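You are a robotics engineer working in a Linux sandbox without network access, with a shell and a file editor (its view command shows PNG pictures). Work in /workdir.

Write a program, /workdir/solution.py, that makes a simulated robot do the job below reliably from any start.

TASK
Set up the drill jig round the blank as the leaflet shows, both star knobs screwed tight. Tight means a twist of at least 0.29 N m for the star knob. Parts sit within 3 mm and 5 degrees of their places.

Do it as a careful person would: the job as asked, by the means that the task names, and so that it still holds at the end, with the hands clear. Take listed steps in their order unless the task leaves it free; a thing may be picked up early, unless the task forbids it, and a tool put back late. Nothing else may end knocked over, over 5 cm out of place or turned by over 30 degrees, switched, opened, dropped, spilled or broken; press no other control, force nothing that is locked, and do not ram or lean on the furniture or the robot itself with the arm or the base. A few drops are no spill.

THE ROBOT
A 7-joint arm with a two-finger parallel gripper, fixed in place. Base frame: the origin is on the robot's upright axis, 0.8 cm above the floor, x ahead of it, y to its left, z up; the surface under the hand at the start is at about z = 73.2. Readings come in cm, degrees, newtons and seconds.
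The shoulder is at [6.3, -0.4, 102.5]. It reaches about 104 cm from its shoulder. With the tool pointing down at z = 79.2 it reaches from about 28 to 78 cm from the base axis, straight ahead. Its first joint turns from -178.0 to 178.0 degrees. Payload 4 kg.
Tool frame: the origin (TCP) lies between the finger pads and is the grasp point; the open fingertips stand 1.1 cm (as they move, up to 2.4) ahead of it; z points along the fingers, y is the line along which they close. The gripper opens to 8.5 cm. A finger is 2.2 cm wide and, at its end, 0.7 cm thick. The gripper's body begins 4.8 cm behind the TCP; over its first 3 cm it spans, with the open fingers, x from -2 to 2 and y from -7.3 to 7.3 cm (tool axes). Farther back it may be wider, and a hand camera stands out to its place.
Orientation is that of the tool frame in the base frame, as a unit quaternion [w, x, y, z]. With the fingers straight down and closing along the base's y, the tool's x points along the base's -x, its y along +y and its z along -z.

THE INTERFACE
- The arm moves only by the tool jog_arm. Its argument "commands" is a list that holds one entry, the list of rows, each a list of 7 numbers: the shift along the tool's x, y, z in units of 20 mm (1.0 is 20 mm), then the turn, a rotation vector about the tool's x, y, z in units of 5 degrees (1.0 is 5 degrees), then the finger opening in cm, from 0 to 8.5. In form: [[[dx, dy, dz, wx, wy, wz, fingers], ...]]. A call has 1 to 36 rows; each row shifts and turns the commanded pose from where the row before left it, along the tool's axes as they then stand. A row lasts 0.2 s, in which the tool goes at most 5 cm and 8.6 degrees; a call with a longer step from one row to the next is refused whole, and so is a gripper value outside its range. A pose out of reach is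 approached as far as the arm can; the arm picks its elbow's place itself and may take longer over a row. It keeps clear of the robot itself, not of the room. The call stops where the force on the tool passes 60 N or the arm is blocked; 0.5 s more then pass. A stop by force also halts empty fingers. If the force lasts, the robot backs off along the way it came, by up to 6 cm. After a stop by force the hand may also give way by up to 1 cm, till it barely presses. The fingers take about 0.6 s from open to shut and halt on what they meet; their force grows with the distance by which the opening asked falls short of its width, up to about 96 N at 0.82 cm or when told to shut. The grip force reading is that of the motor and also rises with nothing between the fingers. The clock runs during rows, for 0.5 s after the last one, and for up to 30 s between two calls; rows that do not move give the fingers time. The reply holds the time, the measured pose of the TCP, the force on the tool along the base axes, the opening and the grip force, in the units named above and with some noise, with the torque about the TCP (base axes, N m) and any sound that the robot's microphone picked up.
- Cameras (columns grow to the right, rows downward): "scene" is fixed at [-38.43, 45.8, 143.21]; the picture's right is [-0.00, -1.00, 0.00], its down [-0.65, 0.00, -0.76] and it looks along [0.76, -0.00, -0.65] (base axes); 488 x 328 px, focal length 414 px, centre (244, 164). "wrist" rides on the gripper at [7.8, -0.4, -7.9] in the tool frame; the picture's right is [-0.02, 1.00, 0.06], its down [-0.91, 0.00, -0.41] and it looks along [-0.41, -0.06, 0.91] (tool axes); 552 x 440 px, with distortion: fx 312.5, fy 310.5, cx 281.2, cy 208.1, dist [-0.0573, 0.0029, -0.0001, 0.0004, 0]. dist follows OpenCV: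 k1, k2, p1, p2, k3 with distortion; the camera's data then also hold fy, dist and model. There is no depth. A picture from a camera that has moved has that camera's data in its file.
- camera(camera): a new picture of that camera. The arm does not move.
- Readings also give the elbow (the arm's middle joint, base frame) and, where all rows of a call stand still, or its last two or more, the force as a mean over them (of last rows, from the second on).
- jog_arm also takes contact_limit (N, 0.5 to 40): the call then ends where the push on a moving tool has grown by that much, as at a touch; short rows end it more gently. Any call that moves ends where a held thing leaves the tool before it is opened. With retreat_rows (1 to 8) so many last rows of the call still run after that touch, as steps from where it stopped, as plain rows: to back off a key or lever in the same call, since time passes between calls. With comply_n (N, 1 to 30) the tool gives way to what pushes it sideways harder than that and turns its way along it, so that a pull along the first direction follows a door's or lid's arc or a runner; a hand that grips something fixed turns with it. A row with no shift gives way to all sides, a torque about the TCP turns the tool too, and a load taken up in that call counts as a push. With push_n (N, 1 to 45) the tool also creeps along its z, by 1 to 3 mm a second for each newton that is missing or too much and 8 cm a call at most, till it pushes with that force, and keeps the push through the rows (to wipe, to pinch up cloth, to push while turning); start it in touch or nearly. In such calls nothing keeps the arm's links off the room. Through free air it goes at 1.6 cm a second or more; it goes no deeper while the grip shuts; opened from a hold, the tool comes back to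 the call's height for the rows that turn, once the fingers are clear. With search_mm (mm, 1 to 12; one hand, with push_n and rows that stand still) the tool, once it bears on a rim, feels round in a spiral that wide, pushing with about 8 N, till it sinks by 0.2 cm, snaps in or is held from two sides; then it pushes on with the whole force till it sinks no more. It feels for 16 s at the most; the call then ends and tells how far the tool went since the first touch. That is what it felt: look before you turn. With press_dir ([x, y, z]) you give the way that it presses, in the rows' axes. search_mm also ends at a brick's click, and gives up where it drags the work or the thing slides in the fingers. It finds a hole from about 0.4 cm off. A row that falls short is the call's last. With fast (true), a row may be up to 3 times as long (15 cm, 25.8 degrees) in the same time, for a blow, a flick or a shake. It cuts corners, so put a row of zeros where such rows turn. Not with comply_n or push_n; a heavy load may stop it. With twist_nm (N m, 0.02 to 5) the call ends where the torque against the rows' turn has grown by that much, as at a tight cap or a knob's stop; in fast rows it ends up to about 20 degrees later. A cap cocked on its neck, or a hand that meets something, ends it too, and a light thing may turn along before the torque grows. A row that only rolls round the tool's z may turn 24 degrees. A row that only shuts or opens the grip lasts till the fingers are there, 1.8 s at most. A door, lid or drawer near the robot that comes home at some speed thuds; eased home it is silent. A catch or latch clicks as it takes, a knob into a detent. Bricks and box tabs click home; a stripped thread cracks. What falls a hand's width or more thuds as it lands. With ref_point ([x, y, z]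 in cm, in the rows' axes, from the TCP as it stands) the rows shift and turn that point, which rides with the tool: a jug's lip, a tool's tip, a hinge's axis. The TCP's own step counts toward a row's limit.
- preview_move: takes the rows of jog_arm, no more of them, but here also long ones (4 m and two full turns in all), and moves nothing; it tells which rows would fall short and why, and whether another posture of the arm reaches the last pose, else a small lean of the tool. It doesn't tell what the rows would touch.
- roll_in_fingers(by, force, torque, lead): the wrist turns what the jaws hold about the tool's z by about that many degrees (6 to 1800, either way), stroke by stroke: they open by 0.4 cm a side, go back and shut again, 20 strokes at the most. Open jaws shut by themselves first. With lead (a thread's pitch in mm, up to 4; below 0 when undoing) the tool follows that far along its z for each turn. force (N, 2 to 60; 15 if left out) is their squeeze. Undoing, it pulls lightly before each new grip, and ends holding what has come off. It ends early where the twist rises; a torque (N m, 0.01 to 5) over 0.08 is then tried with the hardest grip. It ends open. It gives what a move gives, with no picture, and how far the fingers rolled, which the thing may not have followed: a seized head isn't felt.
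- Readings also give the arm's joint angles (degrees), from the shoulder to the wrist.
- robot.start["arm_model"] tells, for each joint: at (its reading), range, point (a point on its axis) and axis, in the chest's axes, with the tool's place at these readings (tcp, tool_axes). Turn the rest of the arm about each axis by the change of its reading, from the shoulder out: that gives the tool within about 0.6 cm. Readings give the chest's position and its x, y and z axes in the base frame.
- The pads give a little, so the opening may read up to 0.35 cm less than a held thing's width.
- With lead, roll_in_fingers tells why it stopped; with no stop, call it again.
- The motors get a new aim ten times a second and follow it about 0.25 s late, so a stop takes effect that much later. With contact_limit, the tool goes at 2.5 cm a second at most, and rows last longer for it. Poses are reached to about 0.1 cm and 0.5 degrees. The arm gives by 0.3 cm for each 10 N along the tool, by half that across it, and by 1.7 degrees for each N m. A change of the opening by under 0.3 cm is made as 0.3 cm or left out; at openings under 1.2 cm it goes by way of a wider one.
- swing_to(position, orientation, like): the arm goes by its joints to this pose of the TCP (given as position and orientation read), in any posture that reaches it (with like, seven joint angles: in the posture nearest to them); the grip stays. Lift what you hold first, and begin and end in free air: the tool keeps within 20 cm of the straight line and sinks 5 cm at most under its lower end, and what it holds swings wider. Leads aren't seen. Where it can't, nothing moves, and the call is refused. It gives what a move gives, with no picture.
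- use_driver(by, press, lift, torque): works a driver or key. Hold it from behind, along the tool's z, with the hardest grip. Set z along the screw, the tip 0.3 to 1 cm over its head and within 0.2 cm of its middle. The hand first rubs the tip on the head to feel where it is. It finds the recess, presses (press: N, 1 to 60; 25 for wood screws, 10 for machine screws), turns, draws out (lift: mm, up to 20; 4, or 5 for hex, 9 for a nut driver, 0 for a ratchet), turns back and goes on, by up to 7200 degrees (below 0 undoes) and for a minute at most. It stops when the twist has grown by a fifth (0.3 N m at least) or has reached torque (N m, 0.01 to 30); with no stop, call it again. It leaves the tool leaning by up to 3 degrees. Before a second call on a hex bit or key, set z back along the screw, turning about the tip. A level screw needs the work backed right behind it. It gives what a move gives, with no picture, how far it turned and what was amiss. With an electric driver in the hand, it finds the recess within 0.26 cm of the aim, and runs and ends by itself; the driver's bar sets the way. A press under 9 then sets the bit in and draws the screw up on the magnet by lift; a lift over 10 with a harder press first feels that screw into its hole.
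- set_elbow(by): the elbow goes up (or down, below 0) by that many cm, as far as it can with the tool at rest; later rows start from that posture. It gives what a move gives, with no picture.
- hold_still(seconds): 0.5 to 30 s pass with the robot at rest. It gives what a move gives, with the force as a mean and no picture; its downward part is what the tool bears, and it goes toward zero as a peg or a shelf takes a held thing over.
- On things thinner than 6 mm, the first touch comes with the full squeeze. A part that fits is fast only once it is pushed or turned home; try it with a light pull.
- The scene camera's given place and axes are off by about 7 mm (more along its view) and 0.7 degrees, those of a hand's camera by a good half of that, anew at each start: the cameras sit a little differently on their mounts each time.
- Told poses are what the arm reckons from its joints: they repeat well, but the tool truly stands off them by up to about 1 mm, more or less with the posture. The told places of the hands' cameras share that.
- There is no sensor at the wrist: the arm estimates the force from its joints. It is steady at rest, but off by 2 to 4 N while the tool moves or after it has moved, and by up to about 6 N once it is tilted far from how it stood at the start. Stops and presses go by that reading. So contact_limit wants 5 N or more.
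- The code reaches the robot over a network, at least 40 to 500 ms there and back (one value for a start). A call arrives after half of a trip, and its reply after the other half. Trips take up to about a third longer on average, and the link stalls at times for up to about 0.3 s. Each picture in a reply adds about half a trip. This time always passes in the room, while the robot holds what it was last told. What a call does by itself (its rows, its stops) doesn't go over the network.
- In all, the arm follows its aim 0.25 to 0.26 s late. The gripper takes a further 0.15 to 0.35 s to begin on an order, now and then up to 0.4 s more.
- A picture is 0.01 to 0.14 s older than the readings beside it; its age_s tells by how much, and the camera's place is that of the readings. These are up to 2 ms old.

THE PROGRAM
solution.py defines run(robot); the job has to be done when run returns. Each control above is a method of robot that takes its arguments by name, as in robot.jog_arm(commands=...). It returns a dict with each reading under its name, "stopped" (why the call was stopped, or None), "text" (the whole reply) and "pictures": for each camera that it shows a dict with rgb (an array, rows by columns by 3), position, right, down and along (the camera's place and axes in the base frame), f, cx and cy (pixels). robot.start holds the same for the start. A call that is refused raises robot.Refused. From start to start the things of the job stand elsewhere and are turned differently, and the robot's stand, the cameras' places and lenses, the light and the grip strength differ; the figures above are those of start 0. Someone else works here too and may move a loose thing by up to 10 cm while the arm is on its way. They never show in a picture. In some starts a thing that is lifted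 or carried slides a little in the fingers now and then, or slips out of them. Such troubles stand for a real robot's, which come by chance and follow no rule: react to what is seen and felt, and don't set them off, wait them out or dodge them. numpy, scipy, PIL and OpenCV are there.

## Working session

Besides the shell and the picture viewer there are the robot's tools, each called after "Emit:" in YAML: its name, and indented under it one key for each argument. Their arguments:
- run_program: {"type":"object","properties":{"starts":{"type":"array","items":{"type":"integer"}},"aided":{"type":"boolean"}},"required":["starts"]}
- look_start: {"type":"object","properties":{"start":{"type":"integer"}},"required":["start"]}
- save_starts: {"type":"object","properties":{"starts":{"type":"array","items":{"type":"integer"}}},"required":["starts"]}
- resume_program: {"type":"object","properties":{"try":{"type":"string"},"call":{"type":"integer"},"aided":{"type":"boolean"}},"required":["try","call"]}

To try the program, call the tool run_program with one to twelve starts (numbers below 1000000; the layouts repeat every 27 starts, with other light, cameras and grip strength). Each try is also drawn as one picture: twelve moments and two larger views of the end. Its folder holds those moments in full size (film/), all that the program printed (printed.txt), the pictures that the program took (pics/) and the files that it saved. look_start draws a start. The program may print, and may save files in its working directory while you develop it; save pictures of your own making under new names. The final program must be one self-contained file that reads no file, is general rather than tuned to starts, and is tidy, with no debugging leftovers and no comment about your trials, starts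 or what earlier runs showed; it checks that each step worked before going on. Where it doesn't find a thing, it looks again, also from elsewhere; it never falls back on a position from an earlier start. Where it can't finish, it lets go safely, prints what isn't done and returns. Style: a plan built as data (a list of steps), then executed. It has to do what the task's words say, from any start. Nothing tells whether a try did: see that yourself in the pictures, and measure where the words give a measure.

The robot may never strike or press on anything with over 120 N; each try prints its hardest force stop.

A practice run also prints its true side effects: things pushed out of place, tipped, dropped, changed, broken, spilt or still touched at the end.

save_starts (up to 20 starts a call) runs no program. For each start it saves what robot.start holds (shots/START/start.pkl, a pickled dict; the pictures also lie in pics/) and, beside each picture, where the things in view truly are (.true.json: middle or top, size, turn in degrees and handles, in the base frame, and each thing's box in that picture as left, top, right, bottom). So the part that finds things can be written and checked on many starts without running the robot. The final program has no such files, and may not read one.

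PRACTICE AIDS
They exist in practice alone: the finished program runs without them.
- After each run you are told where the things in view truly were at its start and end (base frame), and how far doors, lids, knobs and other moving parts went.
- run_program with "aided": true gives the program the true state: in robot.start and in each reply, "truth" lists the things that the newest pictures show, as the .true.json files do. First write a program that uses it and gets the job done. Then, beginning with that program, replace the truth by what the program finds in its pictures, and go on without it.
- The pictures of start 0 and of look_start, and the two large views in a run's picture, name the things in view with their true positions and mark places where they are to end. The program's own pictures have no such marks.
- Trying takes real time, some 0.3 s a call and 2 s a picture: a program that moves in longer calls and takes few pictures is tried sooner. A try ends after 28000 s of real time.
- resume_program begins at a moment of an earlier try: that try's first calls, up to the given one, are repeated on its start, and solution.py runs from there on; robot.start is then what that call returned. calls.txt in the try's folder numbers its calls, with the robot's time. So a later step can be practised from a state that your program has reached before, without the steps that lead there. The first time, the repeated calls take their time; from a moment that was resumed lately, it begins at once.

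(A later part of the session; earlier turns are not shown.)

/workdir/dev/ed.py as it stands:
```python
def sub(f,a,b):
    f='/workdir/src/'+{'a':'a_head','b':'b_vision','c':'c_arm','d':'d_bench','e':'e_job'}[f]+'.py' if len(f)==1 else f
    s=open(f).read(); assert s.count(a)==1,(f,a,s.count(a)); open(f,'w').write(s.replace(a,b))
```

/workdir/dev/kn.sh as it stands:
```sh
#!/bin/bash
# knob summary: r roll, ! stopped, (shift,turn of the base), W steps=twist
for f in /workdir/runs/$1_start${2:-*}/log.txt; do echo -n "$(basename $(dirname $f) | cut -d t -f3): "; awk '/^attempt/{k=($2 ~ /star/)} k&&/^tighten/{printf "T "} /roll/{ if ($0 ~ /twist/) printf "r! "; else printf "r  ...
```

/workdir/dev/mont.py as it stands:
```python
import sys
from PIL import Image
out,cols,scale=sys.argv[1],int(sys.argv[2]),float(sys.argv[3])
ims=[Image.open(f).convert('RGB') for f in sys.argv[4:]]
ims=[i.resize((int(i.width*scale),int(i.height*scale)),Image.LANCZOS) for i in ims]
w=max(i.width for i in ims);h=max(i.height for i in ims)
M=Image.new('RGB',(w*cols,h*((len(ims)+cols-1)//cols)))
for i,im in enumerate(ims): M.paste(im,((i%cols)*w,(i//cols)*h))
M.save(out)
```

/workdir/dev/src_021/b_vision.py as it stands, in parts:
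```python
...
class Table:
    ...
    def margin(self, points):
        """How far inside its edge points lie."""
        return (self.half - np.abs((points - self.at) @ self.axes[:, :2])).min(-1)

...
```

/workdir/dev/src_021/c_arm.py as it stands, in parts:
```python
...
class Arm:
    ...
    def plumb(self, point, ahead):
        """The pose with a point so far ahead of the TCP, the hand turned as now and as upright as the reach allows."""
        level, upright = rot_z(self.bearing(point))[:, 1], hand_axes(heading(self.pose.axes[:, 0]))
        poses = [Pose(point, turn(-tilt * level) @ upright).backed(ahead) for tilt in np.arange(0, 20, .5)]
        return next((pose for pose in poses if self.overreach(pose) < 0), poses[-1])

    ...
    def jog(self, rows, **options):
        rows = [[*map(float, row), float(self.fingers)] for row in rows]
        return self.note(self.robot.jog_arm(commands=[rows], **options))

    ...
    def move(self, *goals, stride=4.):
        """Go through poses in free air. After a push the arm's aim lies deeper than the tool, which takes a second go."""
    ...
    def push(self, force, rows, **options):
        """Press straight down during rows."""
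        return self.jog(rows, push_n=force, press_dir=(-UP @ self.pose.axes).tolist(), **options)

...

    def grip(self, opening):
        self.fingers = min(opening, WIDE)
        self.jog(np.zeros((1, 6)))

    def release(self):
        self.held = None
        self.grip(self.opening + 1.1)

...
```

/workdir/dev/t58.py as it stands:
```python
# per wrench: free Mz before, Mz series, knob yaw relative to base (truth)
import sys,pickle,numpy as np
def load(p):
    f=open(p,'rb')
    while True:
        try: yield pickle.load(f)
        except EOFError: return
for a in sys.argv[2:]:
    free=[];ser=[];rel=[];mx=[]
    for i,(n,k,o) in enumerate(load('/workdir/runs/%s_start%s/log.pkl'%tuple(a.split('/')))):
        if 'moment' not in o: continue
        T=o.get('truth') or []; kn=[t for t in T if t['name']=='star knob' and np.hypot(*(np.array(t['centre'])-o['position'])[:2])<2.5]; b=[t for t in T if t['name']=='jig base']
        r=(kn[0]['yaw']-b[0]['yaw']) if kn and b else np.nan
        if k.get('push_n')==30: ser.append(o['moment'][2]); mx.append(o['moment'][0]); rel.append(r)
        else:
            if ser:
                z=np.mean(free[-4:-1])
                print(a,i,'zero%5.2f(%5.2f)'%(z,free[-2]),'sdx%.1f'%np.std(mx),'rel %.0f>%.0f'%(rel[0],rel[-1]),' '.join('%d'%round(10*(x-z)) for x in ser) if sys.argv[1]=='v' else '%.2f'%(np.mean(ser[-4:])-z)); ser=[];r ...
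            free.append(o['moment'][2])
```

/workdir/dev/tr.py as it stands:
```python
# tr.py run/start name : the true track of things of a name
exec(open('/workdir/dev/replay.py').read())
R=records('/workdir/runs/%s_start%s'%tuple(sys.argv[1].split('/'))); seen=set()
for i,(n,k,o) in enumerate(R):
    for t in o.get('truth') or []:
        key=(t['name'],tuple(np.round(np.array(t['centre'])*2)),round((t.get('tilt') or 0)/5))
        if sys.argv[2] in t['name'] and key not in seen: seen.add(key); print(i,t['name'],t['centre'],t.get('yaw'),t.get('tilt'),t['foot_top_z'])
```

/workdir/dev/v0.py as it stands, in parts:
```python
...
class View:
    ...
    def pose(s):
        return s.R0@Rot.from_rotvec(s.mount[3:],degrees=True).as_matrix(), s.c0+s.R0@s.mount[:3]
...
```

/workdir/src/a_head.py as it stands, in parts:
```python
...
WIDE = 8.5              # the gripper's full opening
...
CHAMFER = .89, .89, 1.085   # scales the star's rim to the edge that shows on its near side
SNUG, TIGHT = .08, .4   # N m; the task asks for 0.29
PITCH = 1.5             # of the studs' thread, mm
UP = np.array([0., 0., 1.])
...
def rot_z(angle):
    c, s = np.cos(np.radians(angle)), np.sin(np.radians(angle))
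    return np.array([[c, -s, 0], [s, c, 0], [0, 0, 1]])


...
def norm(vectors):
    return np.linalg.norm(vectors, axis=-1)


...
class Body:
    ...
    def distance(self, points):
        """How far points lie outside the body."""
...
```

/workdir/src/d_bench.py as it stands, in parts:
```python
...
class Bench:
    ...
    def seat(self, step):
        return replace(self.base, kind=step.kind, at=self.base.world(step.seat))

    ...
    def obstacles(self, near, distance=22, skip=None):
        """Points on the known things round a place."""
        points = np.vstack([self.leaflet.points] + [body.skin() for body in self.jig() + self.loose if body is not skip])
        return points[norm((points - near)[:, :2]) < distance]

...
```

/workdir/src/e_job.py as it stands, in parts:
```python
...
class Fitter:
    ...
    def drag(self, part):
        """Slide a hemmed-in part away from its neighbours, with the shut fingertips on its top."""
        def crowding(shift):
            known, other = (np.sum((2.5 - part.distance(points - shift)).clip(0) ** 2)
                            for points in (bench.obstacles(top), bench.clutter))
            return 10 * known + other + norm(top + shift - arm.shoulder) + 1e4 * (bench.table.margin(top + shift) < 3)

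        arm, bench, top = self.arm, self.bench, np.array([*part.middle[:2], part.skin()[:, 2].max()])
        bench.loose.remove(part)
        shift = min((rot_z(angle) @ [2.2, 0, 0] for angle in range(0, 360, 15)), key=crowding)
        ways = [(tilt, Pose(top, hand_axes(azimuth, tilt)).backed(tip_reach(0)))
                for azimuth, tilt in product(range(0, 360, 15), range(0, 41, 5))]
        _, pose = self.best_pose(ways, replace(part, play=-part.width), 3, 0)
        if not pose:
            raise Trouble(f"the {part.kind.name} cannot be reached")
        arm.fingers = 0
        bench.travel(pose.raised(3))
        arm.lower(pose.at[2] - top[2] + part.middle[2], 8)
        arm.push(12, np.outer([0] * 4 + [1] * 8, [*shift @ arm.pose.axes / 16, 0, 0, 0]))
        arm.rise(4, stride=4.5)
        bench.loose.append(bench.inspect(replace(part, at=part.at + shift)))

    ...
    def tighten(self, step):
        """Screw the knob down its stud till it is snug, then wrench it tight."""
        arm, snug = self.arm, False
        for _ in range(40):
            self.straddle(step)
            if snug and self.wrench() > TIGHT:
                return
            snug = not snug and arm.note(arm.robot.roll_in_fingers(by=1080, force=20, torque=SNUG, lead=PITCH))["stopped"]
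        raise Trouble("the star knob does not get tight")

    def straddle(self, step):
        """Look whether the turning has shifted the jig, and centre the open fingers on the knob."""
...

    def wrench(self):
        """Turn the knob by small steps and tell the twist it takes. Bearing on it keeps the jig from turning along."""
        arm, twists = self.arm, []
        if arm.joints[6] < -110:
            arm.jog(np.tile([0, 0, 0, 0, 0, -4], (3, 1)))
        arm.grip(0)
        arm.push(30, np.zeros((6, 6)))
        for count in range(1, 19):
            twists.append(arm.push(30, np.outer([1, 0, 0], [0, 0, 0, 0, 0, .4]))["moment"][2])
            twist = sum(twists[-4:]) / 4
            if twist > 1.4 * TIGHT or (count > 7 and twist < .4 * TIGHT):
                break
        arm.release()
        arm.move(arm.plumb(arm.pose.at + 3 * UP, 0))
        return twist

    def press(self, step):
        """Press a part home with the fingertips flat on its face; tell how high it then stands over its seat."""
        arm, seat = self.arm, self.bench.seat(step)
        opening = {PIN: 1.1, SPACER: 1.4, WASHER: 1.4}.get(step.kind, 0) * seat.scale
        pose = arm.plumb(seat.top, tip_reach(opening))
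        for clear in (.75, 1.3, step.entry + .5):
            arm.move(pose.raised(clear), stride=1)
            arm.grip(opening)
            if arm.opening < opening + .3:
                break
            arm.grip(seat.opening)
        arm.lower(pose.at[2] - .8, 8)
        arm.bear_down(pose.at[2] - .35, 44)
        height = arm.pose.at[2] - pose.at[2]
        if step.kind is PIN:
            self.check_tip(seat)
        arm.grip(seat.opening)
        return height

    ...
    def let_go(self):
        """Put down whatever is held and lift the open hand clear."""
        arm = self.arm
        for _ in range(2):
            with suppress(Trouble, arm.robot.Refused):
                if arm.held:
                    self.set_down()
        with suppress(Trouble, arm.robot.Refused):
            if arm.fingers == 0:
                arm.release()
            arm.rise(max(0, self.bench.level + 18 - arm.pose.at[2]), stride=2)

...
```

```bash
cd /workdir && sed -n 215,356p src/a_head.py; grep -n "^drag\|PRINT\|^pick\|inspect\|^INJ" runs/022_start151/log.txt | grep -v "button\|pin \|spacer" | cut -c1-230 | tail -24
```

```text
    def tip(self):
        """Its angle from upright."""
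        return round(arccos(self.axes[2, 2]), 1)

    @property
    def size(self):
        """How far it reaches from its middle."""
        return norm(self.skin() - self.middle).max()

    @property
    def top(self):
        return self.world(self.kind.face * UP)

    @property
    def middle(self):
        return self.world(self.kind.face / 2 * UP)

    @property
    def width(self):
        return (self.kind.drums[-1][-1] if self.endwise else self.kind.width) * self.scale

    @property
    def opening(self):
        """The opening of the fingers that go round it."""
        return self.width + self.play

    def world(self, points):
        return self.at + self.scale * np.asarray(points, float) @ self.axes.T

    def local(self, points):
        return (points - self.at) @ self.axes / self.scale

    def posed(self, middle, axes):
        return replace(self, at=middle - self.scale * self.kind.face / 2 * axes[:, 2], axes=axes)

    def flipped(self):
        """The body turned end for end about its head."""
        _, _, foot, top = self.kind.head
        return replace(self, at=self.world((foot + top) * UP), axes=self.axes * [1, -1, -1])

    def moved(self, change, frame):
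        """The body shifted, turned about the middle of its face and scaled, in a frame's axes."""
        axes, scale = turn(frame @ change[3:6]) @ self.axes, self.scale + change[6]
        at = self.top + frame @ change[:3] - scale * self.kind.face * axes[:, 2]
        return replace(self, at=at, axes=axes, scale=scale)

    def face_edges(self):
        kind = self.kind
        edges = [ring((x, y, kind.face), r) for x, y, r in kind.holes]
        edges += [ring((x, 0, top), r - BEVEL, kind.lobes) for x, r, _, top in kind.drums if top == kind.face]
        if kind.block:
            corners = np.array([[-.5, -.5, 1], [.5, -.5, 1], [.5, .5, 1], [-.5, .5, 1]]) * kind.block
            edges += [segment(corners[i - 1], corners[i], .5) for i in range(4)]
        return np.vstack(edges)

    def skin(self):
        """Points on its edges and broad faces, in the room."""
        kind = self.kind
        points = [ring((x, 0, z), r)[::2, :3] for x, r, foot, top in kind.drums
                  for z in np.linspace(foot, top, 2 + int((top - foot) / 1.8))]
        if kind.block:
            length, width, height = kind.block
            points.append(list(product(np.linspace(-length / 2, length / 2, int(1.3 * length)),
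                                       np.linspace(-width / 2, width / 2, int(1.3 * width)), (0, height))))
        return self.world(np.vstack(points))

    def outline(self, eye):
        """The edges that show from an eye point, in the body's own frame."""
        edges = [self.face_edges()]
        if self.kind.lobes:
            edges[0][edges[0][:, :2] @ self.local(eye)[:2] > 0, :3] *= CHAMFER
        if not self.kind.block:
            edges += [ring((0, 0, 0), r) for _, _, r in self.kind.holes]
        for x, r, foot, top in () if self.kind.block else self.kind.drums:
            lobes = self.kind.lobes if top == self.kind.face else 0
            edges.append(ring((x, 0, top if top > self.kind.face else foot), r, lobes))
            sight = self.local(eye) - [x, 0, 0]
            if norm(sight[:2]) > 3 * r and not lobes:
                for side in (-1, 1):
                    out = r * rot_z(heading(sight) + side * np.degrees(np.arccos(r / norm(sight[:2]))))[:, 0]
                    edges.append(segment(out + [x, 0, foot], out + [x, 0, top], .2))
        edges = np.vstack(edges)
        rays = self.local(eye) - edges[:, :3]
        spread = np.diff(np.cumsum(norm(np.cross(rays, edges[:, 3:])) / norm(rays)).round(), prepend=0) > 0
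        return edges[spread & ~self.hides(self.world(edges[:, :3]), eye, -.02)]

    def hides(self, points, eye, margin):
        """Which points the body, grown by a margin, hides from an eye point."""
        start = self.local(points)
        way = self.local(eye) - start
        hidden = np.zeros(len(start), bool)
        if self.kind.block:
            size = np.array(self.kind.block)
            near, far = slab(start, way, size * [-.5, -.5, 0] - margin, size * [.5, .5, 1] + margin)
            hidden |= np.maximum(near.max(1), 0) < np.minimum(far.min(1), 1)
        for x, r, foot, top in self.kind.drums:
            r += margin - (self.kind.lobes if margin < 0 and top == self.kind.face else 0)
            flat, speed = start[:, :2] - [x, 0], (way[:, :2] ** 2).sum(1) + 1e-9
            closest = -(flat * way[:, :2]).sum(1) / speed
            half = np.sqrt(np.maximum(closest ** 2 - ((flat ** 2).sum(1) - r * r) / speed, 0))
            near, far = slab(start[:, 2], way[:, 2], foot - margin, top + margin)
            hidden |= np.maximum(near, closest - half).clip(0) < np.minimum(far, closest + half).clip(None, 1)
        return hidden

    def distance(self, points):
        """How far points lie outside the body."""
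        p = self.local(points)
        gaps = [np.maximum(norm(p[..., :2] - [x, 0]) - r, np.maximum(p[..., 2] - top, foot - p[..., 2]))
                for x, r, foot, top in self.kind.drums]
        if self.kind.block:
            half = np.array(self.kind.block) / 2
            gaps.append((np.abs(p - half * UP) - half).max(-1))
        return self.scale * np.min(gaps, 0)

    def cuts(self, other):
        """Whether another body lies partly inside this one, other than in a hole."""
        points = other.skin()
        inside = self.distance(points) < -.35
        for x, y, r in self.kind.holes:
            inside &= norm(self.local(points)[:, :2] - [x, y]) > r + .2
        return inside.sum() > 3 or norm(self.middle - other.middle) < .8


@dataclass
class Leaflet:
    """The leaflet's wedge: x points behind its lower edge, y along it from the middle."""
    at: np.ndarray
    axes: np.ndarray
    half: float

    def grid(self, ups, sides):
        """Points on its face, which leans back."""
        return self.at + np.array([[[.51 * up, side, .86 * up] for side in sides] for up in ups]) @ self.axes.T

    @cached_property
    def points(self):
        """Points all over its face and its two side walls."""
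        face = self.grid(np.arange(0, 34, 1.3), np.linspace(-self.half, self.half, 34))
        walls = [edge - drop * UP for edge in face[:, [0, -1]] for drop in np.arange(.7, edge[0, 2] - self.at[2], .7)]
        return np.vstack([*face, *walls])


1206:  inspect <bush plate [31.58 50.91 73.68] y142.0 t0.0 m0.98> => <bush plate [31.88 50.74 73.68] y141.7 t0.0 m0.98> TRUE bush plate err [-0.02 -0.06 -0.02] tilt 0 yaw -39.0
1207:pick <bush plate [31.88 50.74 73.68] y141.7 t0.0 m0.98> <[31.88 50.74 76.14] [141.71  -0.     0.  ]>
1213:PRINT Picture 6 of the leaflet: the fingers met something on their way to the bush plate.
1239:  inspect <bush plate [31.91 50.8  73.82] y141.7 t0.4 m0.97> => <bush plate [31.87 50.74 73.68] y141.7 t0.0 m0.98> TRUE bush plate err [-0.03  0.04 -0.02] tilt 0 yaw -39.0
1251:drag <bush plate [31.87 50.74 73.68] y141.7 t0.0 m0.98>
1263:  inspect <bush plate [32.44 52.86 73.68] y141.7 t0.0 m0.98> => <bush plate [32.39 52.69 73.68] y137.5 t0.0 m0.89> TRUE bush plate err [-0.01 -0.01 -0.02] tilt 0 yaw -43.0
1264:pick <bush plate [32.39 52.69 73.68] y137.5 t0.0 m0.89> <[38.06 47.5  76.14] [137.5  -0.    0. ]>
1270:PRINT Picture 6 of the leaflet: the fingers met something on their way to the bush plate.
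1296:  inspect <bush plate [32.19 52.54 73.8 ] y136.5 t2.5 m0.88> => <bush plate [32.21 52.51 73.68] y136.4 t0.0 m0.91> TRUE bush plate err [ 0.01  0.01 -0.02] tilt 0 yaw -44.0
1308:drag <bush plate [32.21 52.51 73.68] y136.4 t0.0 m0.91>
1320:  inspect <bush plate [31.11 50.61 73.68] y136.4 t0.0 m0.91> => <bush plate [31.26 50.86 73.68] y136.8 t0.0 m0.99> TRUE bush plate err [-0.04 -0.04 -0.02] tilt 0 yaw -44.0
1321:pick <bush plate [31.26 50.86 73.68] y136.8 t0.0 m0.99> <[29.01 52.97 76.14] [136.79  -0.     0.  ]>
1327:PRINT Picture 6 of the leaflet: the fingers met something on their way to the bush plate.
1353:  inspect <bush plate [31.25 50.92 73.83] y136.8 t0.1 m0.96> => <bush plate [31.24 50.86 73.68] y136.8 t0.0 m0.98> TRUE bush plate err [-0.06 -0.04 -0.02] tilt 0 yaw -44.0
1365:drag <bush plate [31.24 50.86 73.68] y136.8 t0.0 m0.98>
1377:  inspect <bush plate [32.79 52.41 73.68] y136.8 t0.0 m0.98> => <bush plate [32.19 52.01 73.68] y135.6 t0.0 m0.92> TRUE bush plate err [-0.01  0.01 -0.02] tilt 0 yaw -45.0
1378:pick <bush plate [32.19 52.01 73.68] y135.6 t0.0 m0.92> <[34.38 49.86 76.14] [135.58  -0.     0.  ]>
1384:PRINT Picture 6 of the leaflet: the fingers met something on their way to the bush plate.
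1410:  inspect <bush plate [32.04 51.92 73.83] y136.6 t1.1 m0.91> => <bush plate [32.04 51.87 73.68] y136.6 t0.0 m0.94> TRUE bush plate err [ 0.04 -0.03 -0.02] tilt 0 yaw -44.0
1422:drag <bush plate [32.04 51.87 73.68] y136.6 t0.0 m0.94>
1434:  inspect <bush plate [30.94 49.96 73.68] y136.6 t0.0 m0.94> => <bush plate [31.   50.29 73.68] y136.8 t0.0 m0.99> TRUE bush plate err [-0.   -0.01 -0.02] tilt 0 yaw -43.0
1435:pick <bush plate [31.   50.29 73.68] y136.8 t0.0 m0.99> <[25.39 55.54 76.14] [136.85  -0.     0.  ]>
1451:PRINT Picture 6 of the leaflet: the bush plate left the fingers.
1455:PRINT FAILED 7 drops left 0
```

```bash
cd /workdir && grep -n "^drag\|PRINT\|^pick\|inspect\|^INJ" runs/022_start152/log.txt | grep -v "button\|pin \|spacer" | cut -c1-230 | tail -24; python3 dev/mont.py /tmp/a.png 2 .7 runs/022_start151/film/$(ls runs/022_start151/film | tail -1) runs/022_start152/film/$(ls runs/022_start152/film | tail -1); ls runs/022_start151/film
```

```text
740:  inspect <bush plate [23.65 45.31 73.34] y149.2 t0.0 m1.00> => <bush plate [25.77 44.76 73.34] y149.2 t0.0 m1.00> 
741:pick <bush plate [25.77 44.76 73.34] y149.2 t0.0 m1.00> <[32.58 40.69 75.83] [149.16   8.     0.  ]>
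747:PRINT Picture 6 of the leaflet: the fingers met something on their way to the bush plate.
773:  inspect <bush plate [25.78 44.75 73.34] y149.1 t0.2 m1.00> => <bush plate [25.77 44.76 73.34] y149.2 t0.0 m0.99> 
785:drag <bush plate [25.77 44.76 73.34] y149.2 t0.0 m0.99>
797:  inspect <bush plate [23.64 45.33 73.34] y149.2 t0.0 m0.99> => <bush plate [25.79 44.75 73.34] y149.2 t0.0 m1.00> 
798:pick <bush plate [25.79 44.75 73.34] y149.2 t0.0 m1.00> <[18.88 48.69 76.06] [-30.81  12.     4.  ]>
804:PRINT Picture 6 of the leaflet: the fingers met something on their way to the bush plate.
831:  inspect <bush plate [25.79 44.74 73.35] y149.2 t0.1 m1.00> => <bush plate [25.76 44.75 73.34] y149.2 t0.0 m1.00> 
843:drag <bush plate [25.76 44.75 73.34] y149.2 t0.0 m1.00>
855:  inspect <bush plate [23.63 45.32 73.34] y149.2 t0.0 m1.00> => <bush plate [25.77 44.76 73.34] y149.2 t0.0 m0.99> TRUE bush plate err [-0.03  0.06 -0.06] tilt 180 yaw -31.0
856:pick <bush plate [25.77 44.76 73.34] y149.2 t0.0 m0.99> <[23.01 46.23 75.96] [149.2   4.   -4. ]>
862:PRINT Picture 6 of the leaflet: the fingers met something on their way to the bush plate.
888:  inspect <bush plate [25.78 44.76 73.35] y149.1 t0.0 m1.00> => <bush plate [25.76 44.75 73.34] y149.1 t0.0 m1.00> TRUE bush plate err [-0.04  0.05 -0.06] tilt 180 yaw -31.0
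900:drag <bush plate [25.76 44.75 73.34] y149.1 t0.0 m1.00>
912:  inspect <bush plate [23.64 45.32 73.34] y149.1 t0.0 m1.00> => <bush plate [25.75 44.77 73.34] y149.2 t0.0 m1.00> 
913:pick <bush plate [25.75 44.77 73.34] y149.2 t0.0 m1.00> <[28.46 43.16 75.78] [149.19  -0.     0.  ]>
919:PRINT Picture 6 of the leaflet: the fingers met something on their way to the bush plate.
945:  inspect <bush plate [25.76 44.78 73.38] y149.1 t0.4 m0.99> => <bush plate [25.77 44.77 73.34] y149.2 t0.0 m1.00> 
957:drag <bush plate [25.77 44.77 73.34] y149.2 t0.0 m1.00>
969:  inspect <bush plate [23.64 45.34 73.34] y149.2 t0.0 m1.00> => <bush plate [25.73 44.77 73.34] y149.2 t0.0 m1.00> 
970:pick <bush plate [25.73 44.77 73.34] y149.2 t0.0 m1.00> <[25.67 44.63 75.96] [149.21   4.    -4.  ]>
976:PRINT Picture 6 of the leaflet: the fingers met something on their way to the bush plate.
979:PRINT FAILED 7 drops left 1
00_0s.png
01_47s.png
02_156s.png
03_271s.png
04_422s.png
05_667s.png
06_1067s.png
07_1315s.png
08_1619s.png
09_2017s.png
10_2506s.png
11_2970s.png
```

View /tmp/a.png

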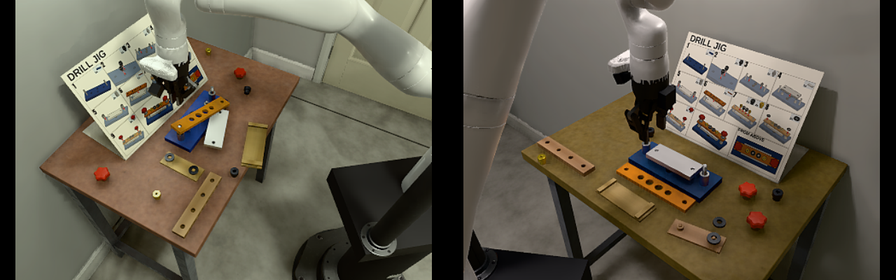

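```bash
cd /workdir && sed -n '785,791p;798,804p' runs/022_start152/log.txt | cut -c1-200; sed -n '1264,1270p' runs/022_start151/log.txt | cut -c1-200
```

```text
drag <bush plate [25.77 44.76 73.34] y149.2 t0.0 m0.99>
    530 t1333 jog_ n16 g0.0  -> <[25.72 44.73 79.7 ] [60.   -0.06 -0.1 ]> F[ 0. -0.  1.] M[-0.1  -0.09 -0.06] op0.00/35    J[67 42  1 96 -1 42 -6]
    531 t1339 jog_ n25 g0.0 {'contact_limit': 8} -> <[25.78 44.72 76.79] [60.   -0.06 -0.1 ]> F[-0.  1.  1.] M[-0.22 -0.11 -0.05] op0.00/35  as was asked; the commanded pose now lies on the row's line
    532 t1342 jog_ n12 g0.0 {'push_n': 12} -> <[24.21 45.38 76.77] [59.85  0.44 -0.38]> F[ 8. -1. 11.] M[-0.23  0.12 -0.03] op0.00/36    J[69 44  1 98 -1 38 -8]
    533 t1342 jog_ n1 g0.0  -> <[23.65 45.34 80.17] [59.84  0.16  0.04]> F[ 2. -0.  0.] M[ 0.    0.13 -0.05] op0.00/35    J[69 41  1 97 -1 42 -8]
    534 t1343 jog_ n1 g0.0  -> <[24.17 45.36 80.82] [59.85  0.44 -0.38]> F[-1.  1. -1.] M[-0.2  -0.15 -0.19] op0.00/35    J[69 40  1 96  0 43 -8]
    535 t1347 jog_ n15 g8.5  -> <[27.72 43.47 90.48] [-30.85  -0.11  -0.03]> F[2. 1. 2.] M[-0.13  0.19 -0.21] op8.49/0    J[ 79  33  25  92 -16  59 -80]
pick <bush plate [25.79 44.75 73.34] y149.2 t0.0 m1.00> <[18.88 48.69 76.06] [-30.81  12.     4.  ]>
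    541 t1366 jog_ n30 g8.5  -> <[18.84 48.62 80.44] [-30.84  12.09   3.7 ]> F[-0. -0.  0.] M[ 0.   -0.22 -0.06] op8.49/0    J[ 102   46   31   94  -13   46 -100]
    542 pic 167
  refind <bush plate [25.79 44.75 73.34] y149.2 t0.0 m1.00> view => <bush plate [25.8  44.78 73.34] y149.1 t0.0 m0.97> 
    543 t1370 jog_ n4 g4.9 {'contact_limit': 12} -> <[18.93 48.6  79.08] [-30.86  11.78   3.98]> F[-1. -0.  2.] M[ 0.04 -0.2  -0.05] op4.87/0    J[ 101   47   30   95  -13   44 -100]
    544 t1372 jog_ n8 g4.9 {'contact_limit': 12} -> <[18.93 48.9  77.31] [-31.01  11.65   4.44]> F[-0. -1.  4.] M[ 0.08 -0.03 -0.13] op4.93/0  as was asked; the commanded pose now lies on the row's li
PRINT Picture 6 of the leaflet: the fingers met something on their way to the bush plate.
pick <bush plate [32.39 52.69 73.68] y137.5 t0.0 m0.89> <[38.06 47.5  76.14] [137.5  -0.    0. ]>
    855 t2563 jog_ n8 g8.5  -> <[38.07 47.55 80.65] [137.29  -0.26   0.02]> F[0. 1. 2.] M[-0.03  0.23  0.08] op8.52/0    J[ 47  51 -17  76  16  56  70]
    856 pic 277
  refind <bush plate [32.39 52.69 73.68] y137.5 t0.0 m0.89> view => <bush plate [32.36 52.71 73.68] y137.5 t0.0 m0.82> TRUE bush plate err [-0.04  0.01 -0.02] tilt 0 yaw -43.0
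    857 t2567 jog_ n4 g5.4 {'contact_limit': 12} -> <[37.96 47.45 79.19] [137.7    0.3   -0.13]> F[-2.  0.  2.] M[-0.04  0.05  0.14] op5.44/0    J[ 47  52 -17  77  16  53  70]
    858 t2569 jog_ n8 g5.4 {'contact_limit': 12} -> <[38.06 47.56 77.46] [137.69   0.02  -0.36]> F[-2. -3.  4.] M[0.16 0.03 0.16] op5.48/0  as was asked; the commanded pose now lies on the row's line,
PRINT Picture 6 of the leaflet: the fingers met something on their way to the bush plate.
```

```bash
cd /workdir && python3 dev/replay.py 2 022/151:852,854 >/dev/null 2>&1; grep -n "pic" runs/022_start151/log.txt | awk '$2>845 && $2<858' ; grep "track_jig" runs/022_start151/log.txt | tail -2 | cut -c1-120
```

```text
1258:    850 pic 274
1260:    852 pic 275
1262:    854 pic 276
1266:    856 pic 277
  track_jig view => <jig base [39.7  57.6  73.69] y142.1 t0.0 m1.00> TRUE jig base err [-0.   -0.   -0.01] tilt 0 yaw -3
  track_jig view => <jig base [39.88 57.84 73.69] y141.5 t0.0 m1.00> TRUE jig base err [-0.02 -0.06 -0.01] tilt 0 yaw -3
```

View /tmp/a.png

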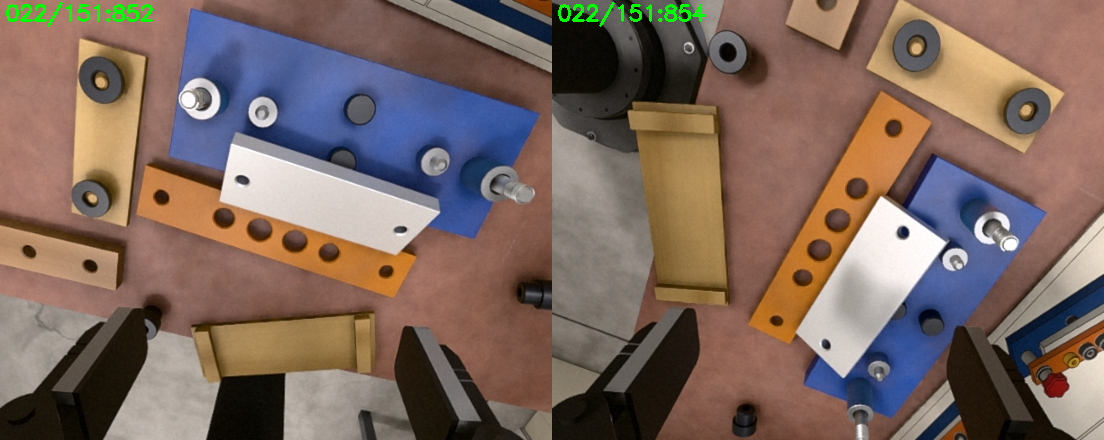

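```bash
cd /workdir && python3 dev/tr.py 022/151 'aluminium blank' | cut -c1-150 | tail -12; grep -n "^attempt\|PRINT\|^INJ\|^drag\|proud" runs/022_start151/log.txt | cut -c1-150 | sed -n 9,50p
```

```text
300 aluminium blank [39.8, 57.6, 79.2] -38.0 1 [78.5, 79.9]
301 aluminium blank [39.7, 57.6, 77.5] -38.0 1 [76.8, 78.1]
540 aluminium blank [39.8, 57.8, 77.4] -39.0 0 [76.8, 78.0]
685 aluminium blank [36.2, 53.2, 75.6] -37.0 27 [73.7, 77.5]
741 aluminium blank [36.1, 53.2, 75.6] -38.0 28 [73.7, 77.4]
807 aluminium blank [36.2, 53.4, 75.6] -39.0 29 [73.7, 77.5]
846 aluminium blank [36.8, 54.5, 76.4] -42.0 31 [74.2, 78.5]
858 aluminium blank [36.7, 54.3, 76.3] -42.0 36 [73.8, 78.7]
859 aluminium blank [36.7, 54.3, 76.2] -42.0 34 [73.9, 78.6]
884 aluminium blank [36.7, 54.2, 76.2] -42.0 31 [74.0, 78.4]
977 aluminium blank [34.9, 52.6, 75.6] -19.0 13 [73.8, 77.3]
978 aluminium blank [34.9, 52.5, 75.7] -19.0 12 [74.0, 77.3]
309:attempt #4:blank
319:INJECT row 4 25
360:attempt #4:blank
371:INJECT row 14 24
422:attempt #4:blank
443:  proud #4:blank => 0.10 TRUE aluminium blank err [ 0.    0.02 -0.04] tilt 0 yaw -38.0
444:attempt #5:spacer
465:  proud #5:spacer => 0.03 TRUE spacer err [-0.13  0.05 -0.07] tilt 0 yaw -176.0
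466:attempt #6:spacer
487:  proud #6:spacer => 0.15 TRUE spacer err [ 0.02 -0.04 -0.07] tilt 0 yaw -58.0
488:attempt #7:bush plate
498:INJECT row 10 17
536:attempt #7:bush plate
537:drag <bush plate [36.97 50.37 73.68] y141.3 t0.0 m0.98>
556:PRINT Picture 6 of the leaflet: the fingers met something on their way to the bush plate.
595:attempt #7:bush plate
596:drag <bush plate [35.47 51.51 73.68] y141.4 t0.0 m0.98>
615:PRINT Picture 6 of the leaflet: the fingers met something on their way to the bush plate.
654:attempt #7:bush plate
655:drag <bush plate [33.88 52.66 73.68] y141.4 t0.0 m0.99>
674:PRINT Picture 6 of the leaflet: the fingers met something on their way to the bush plate.
711:attempt #7:bush plate
712:drag <bush plate [32.22 53.85 73.68] y141.4 t0.0 m0.98>
732:PRINT Picture 6 of the leaflet: the fingers missed the bush plate.
771:attempt #7:bush plate
772:drag <bush plate [34.35 53.34 73.68] y142.3 t0.0 m0.97>
792:PRINT Picture 6 of the leaflet: the fingers missed the bush plate.
831:attempt #7:bush plate
832:drag <bush plate [32.9  54.25 73.68] y140.7 t0.0 m0.98>
852:PRINT Picture 6 of the leaflet: the fingers missed the bush plate.
891:attempt #7:bush plate
892:drag <bush plate [34.46 53.55 73.68] y141.6 t0.0 m0.98>
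914:INJECT row 11 28
952:attempt #7:bush plate
962:INJECT row 15 20
1000:attempt #7:bush plate
1010:INJECT row 5 9
1048:attempt #7:bush plate
1055:PRINT Picture 6 of the leaflet: the fingers met something on their way to the bush plate.
1092:attempt #7:bush plate
1099:PRINT Picture 6 of the leaflet: the fingers met something on their way to the bush plate.
1136:attempt #7:bush plate
```

```bash
cd /workdir && cp -r src dev/src_023 && cat > /tmp/e.py <<'EOF'
exec(open('dev/ed.py').read())
sub('e','''            known, other = (np.sum((2.5 - part.distance(points - shift)).clip(0) ** 2)
                            for points in (bench.obstacles(top), bench.clutter))
            return 10 * known + other + norm(top + shift - arm.shoulder) + 1e4 * (bench.table.margin(top + shift) < 3)
''','''            known, other = ((2.5 - part.distance(points - shift)).clip(0) for points in (bench.obstacles(top), bench.clutter))
            brink = max(0, 4 - bench.table.margin(top + shift))
            return 20 * known.max(initial=0) + np.sqrt(norm(other)) + 30 * brink + norm(top + shift - arm.shoulder) / 5
''')
sub('e','rot_z(angle) @ [2.2, 0, 0]','rot_z(angle) @ [2.8, 0, 0]')
sub('e','arm.push(12, np.outer([0] * 4 + [1] * 8,','arm.push(25, np.outer([0] * 6 + [1] * 8,')
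sub('e','''        arm, snug = self.arm, False
        for _ in range(40):
            self.straddle(step)
            if snug and self.wrench() > TIGHT:
                return
''','''        arm, snug, twists = self.arm, False, [0]
        for _ in range(40):
            self.straddle(step)
            if snug:
                twists.append(self.wrench(self.bench.seat(step)))
                if twists[-1] > 1.4 * TIGHT or min(twists[-2:]) > TIGHT:
                    return
''')
s=open('src/e_job.py').read()
a=s.index('    def wrench(self):'); b=s.index('    def press(self, step):')
s=s[:a]+'''    def wrench(self, knob):
        """Turn a knob by small steps and tell the twist it takes. Bearing on it keeps the jig from turning along."""
        arm, notch, moments, twists = self.arm, np.outer([1, 0, 0], [0, 0, 0, 0, 0, .4]), [], []
        if arm.joints[6] < -110:
            arm.jog(np.tile([0, 0, 0, 0, 0, -4], (3, 1)))
        idle = np.mean([arm.jog(notch)["moment"][2] for _ in range(4)])
        squeeze = arm.grip(0)
        if squeeze > STEADY:
            squeeze = arm.grip(knob.width - .92 * STEADY / squeeze)
        force = float(np.clip(.7 * squeeze, 18, 30))
        arm.push(force, np.zeros((6, 6)))
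        for count in range(1, 19):
            moments.append(arm.push(force, notch)["moment"][2] - idle)
            twists.append(sum(moments[-4:]) / 4)
            if twists[-1] > 1.8 * TIGHT or (count > 7 and twists[-1] < .4 * TIGHT):
                break
        arm.release()
        arm.move(arm.plumb(arm.pose.at + 3 * UP, 0))
        return max(twists)

'''+s[b:]
open('src/e_job.py','w').write(s)
sub('e','''            if arm.fingers == 0:
                arm.release()''','''            if arm.fingers < max(arm.opening - .25, .1):
                arm.release()''')
sub('c','''    def grip(self, opening):
        self.fingers = min(opening, WIDE)
        self.jog(np.zeros((1, 6)))
''','''    def grip(self, opening):
        """Drive the fingers to an opening and tell their force."""
        self.fingers = min(opening, WIDE)
        return self.jog(np.zeros((1, 6)))["grasp_force"]
''')
sub('a','''SNUG, TIGHT = .08, .4   # N m; the task asks for 0.29
''','''SNUG, TIGHT = .08, .42  # N m; the task asks for 0.29
STEADY = 48             # the hardest grip in which a twist reads steadily
''')
EOF
python3 /tmp/e.py && grep -n "^.*jog_ n1 g0.0" runs/023_start118/log.txt | cut -c1-170 | head -4; grep -A3 "jog_ n1 g3.[0-9]" runs/023_start156/log.txt | cut -c1-170 | head -6
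sed -i "s/if k.get('push_n')==30:/if k.get('push_n',0)>=18 and o['opening']>3:/; s/'sdx%.1f'%np.std(mx),/'sdx%.1f'%np.std(mx),'g%.0f'%g,/; s/rel.append(r)$/rel.append(r); g=o['grasp_force']/; s/np.mean(free\[-4:-1\])/np.mean(free[-6:-2])/" dev/t58.py
sed -i 's#/push_n.: 30/{n++}#/push_n.: (1[89]|[23][0-9])\\./{n++}#; s#/wrench/{printf "W%d=%s ", n-1, $3; n=0}#/wrench/{printf "W%d=%s ", n-1, $NF; n=0}#' dev/kn.sh; dev/build.sh
```

```text
59:    39 t87 jog_ n1 g0.0  -> <[53.97  1.38 77.73] [ 2.41 -0.23  0.12]> F[-2.  1. -0.] M[-0.23 -0.32 -0.22] op3.87/75    J[ 16  44  22  99 -24  41  21]
62:    41 t89 jog_ n1 g0.0  -> <[53.97  1.38 77.73] [ 2.41 -0.23  0.12]> F[-2.  1.  0.] M[-0.27 -0.34 -0.22] op3.87/75    J[ 16  44  22  99 -24  41  21]
65:    44 t92 jog_ n1 g0.0  -> <[53.97  1.38 77.73] [ 2.41 -0.23  0.12]> F[-2.  1. -0.] M[-0.27 -0.34 -0.21] op3.87/75    J[ 16  44  22  99 -24  41  21]
68:    47 t96 jog_ n1 g0.0  -> <[53.97  1.38 77.72] [ 2.41 -0.23  0.12]> F[-2.  1.  0.] M[-0.26 -0.33 -0.22] op3.87/75    J[ 16  44  22  99 -24  41  21]
    40 t81 jog_ n1 g3.3  -> <[56.41  8.4  78.24] [-22.37  -0.04   0.22]> F[-2.  1. -1.] M[-0.12 -0.42  0.02] op3.88/37    J[ 32  50  38  93 -38  50  -1]
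    41 t82 jog_ n3 g3.3  -> <[56.41  8.4  78.24] [-22.37  -0.04   0.22]> F[-2.  1. -1.] M[-0.12 -0.43  0.01] op3.88/37    J[ 32  50  38  93 -38  50  -1]
    42 t83 jog_ n1 g0.0  -> <[56.41  8.41 78.25] [-22.37  -0.04   0.22]> F[-2.  1. -1.] M[-0.15 -0.45  0.03] op3.88/72    J[ 32  50  38  93 -38  50  -1]
    43 t85 jog_ n1 g3.4  -> <[56.41  8.41 78.24] [-22.37  -0.04   0.22]> F[-2.  1. -1.] M[-0.15 -0.43  0.02] op3.88/29    J[ 32  50  38  93 -38  50  -1]
    44 t86 jog_ n3 g3.4  -> <[56.41  8.41 78.24] [-22.37  -0.04   0.22]> F[-2.  1. -1.] M[-0.14 -0.43  0.01] op3.88/29    J[ 32  50  38  93 -38  50  -1]
    45 t87 jog_ n1 g0.0  -> <[56.42  8.41 78.25] [-22.37  -0.04   0.22]> F[-2.  1. -1.] M[-0.14 -0.43  0.01] op3.88/72    J[ 32  50  38  93 -38  50  -1]
1833 solution.py
```

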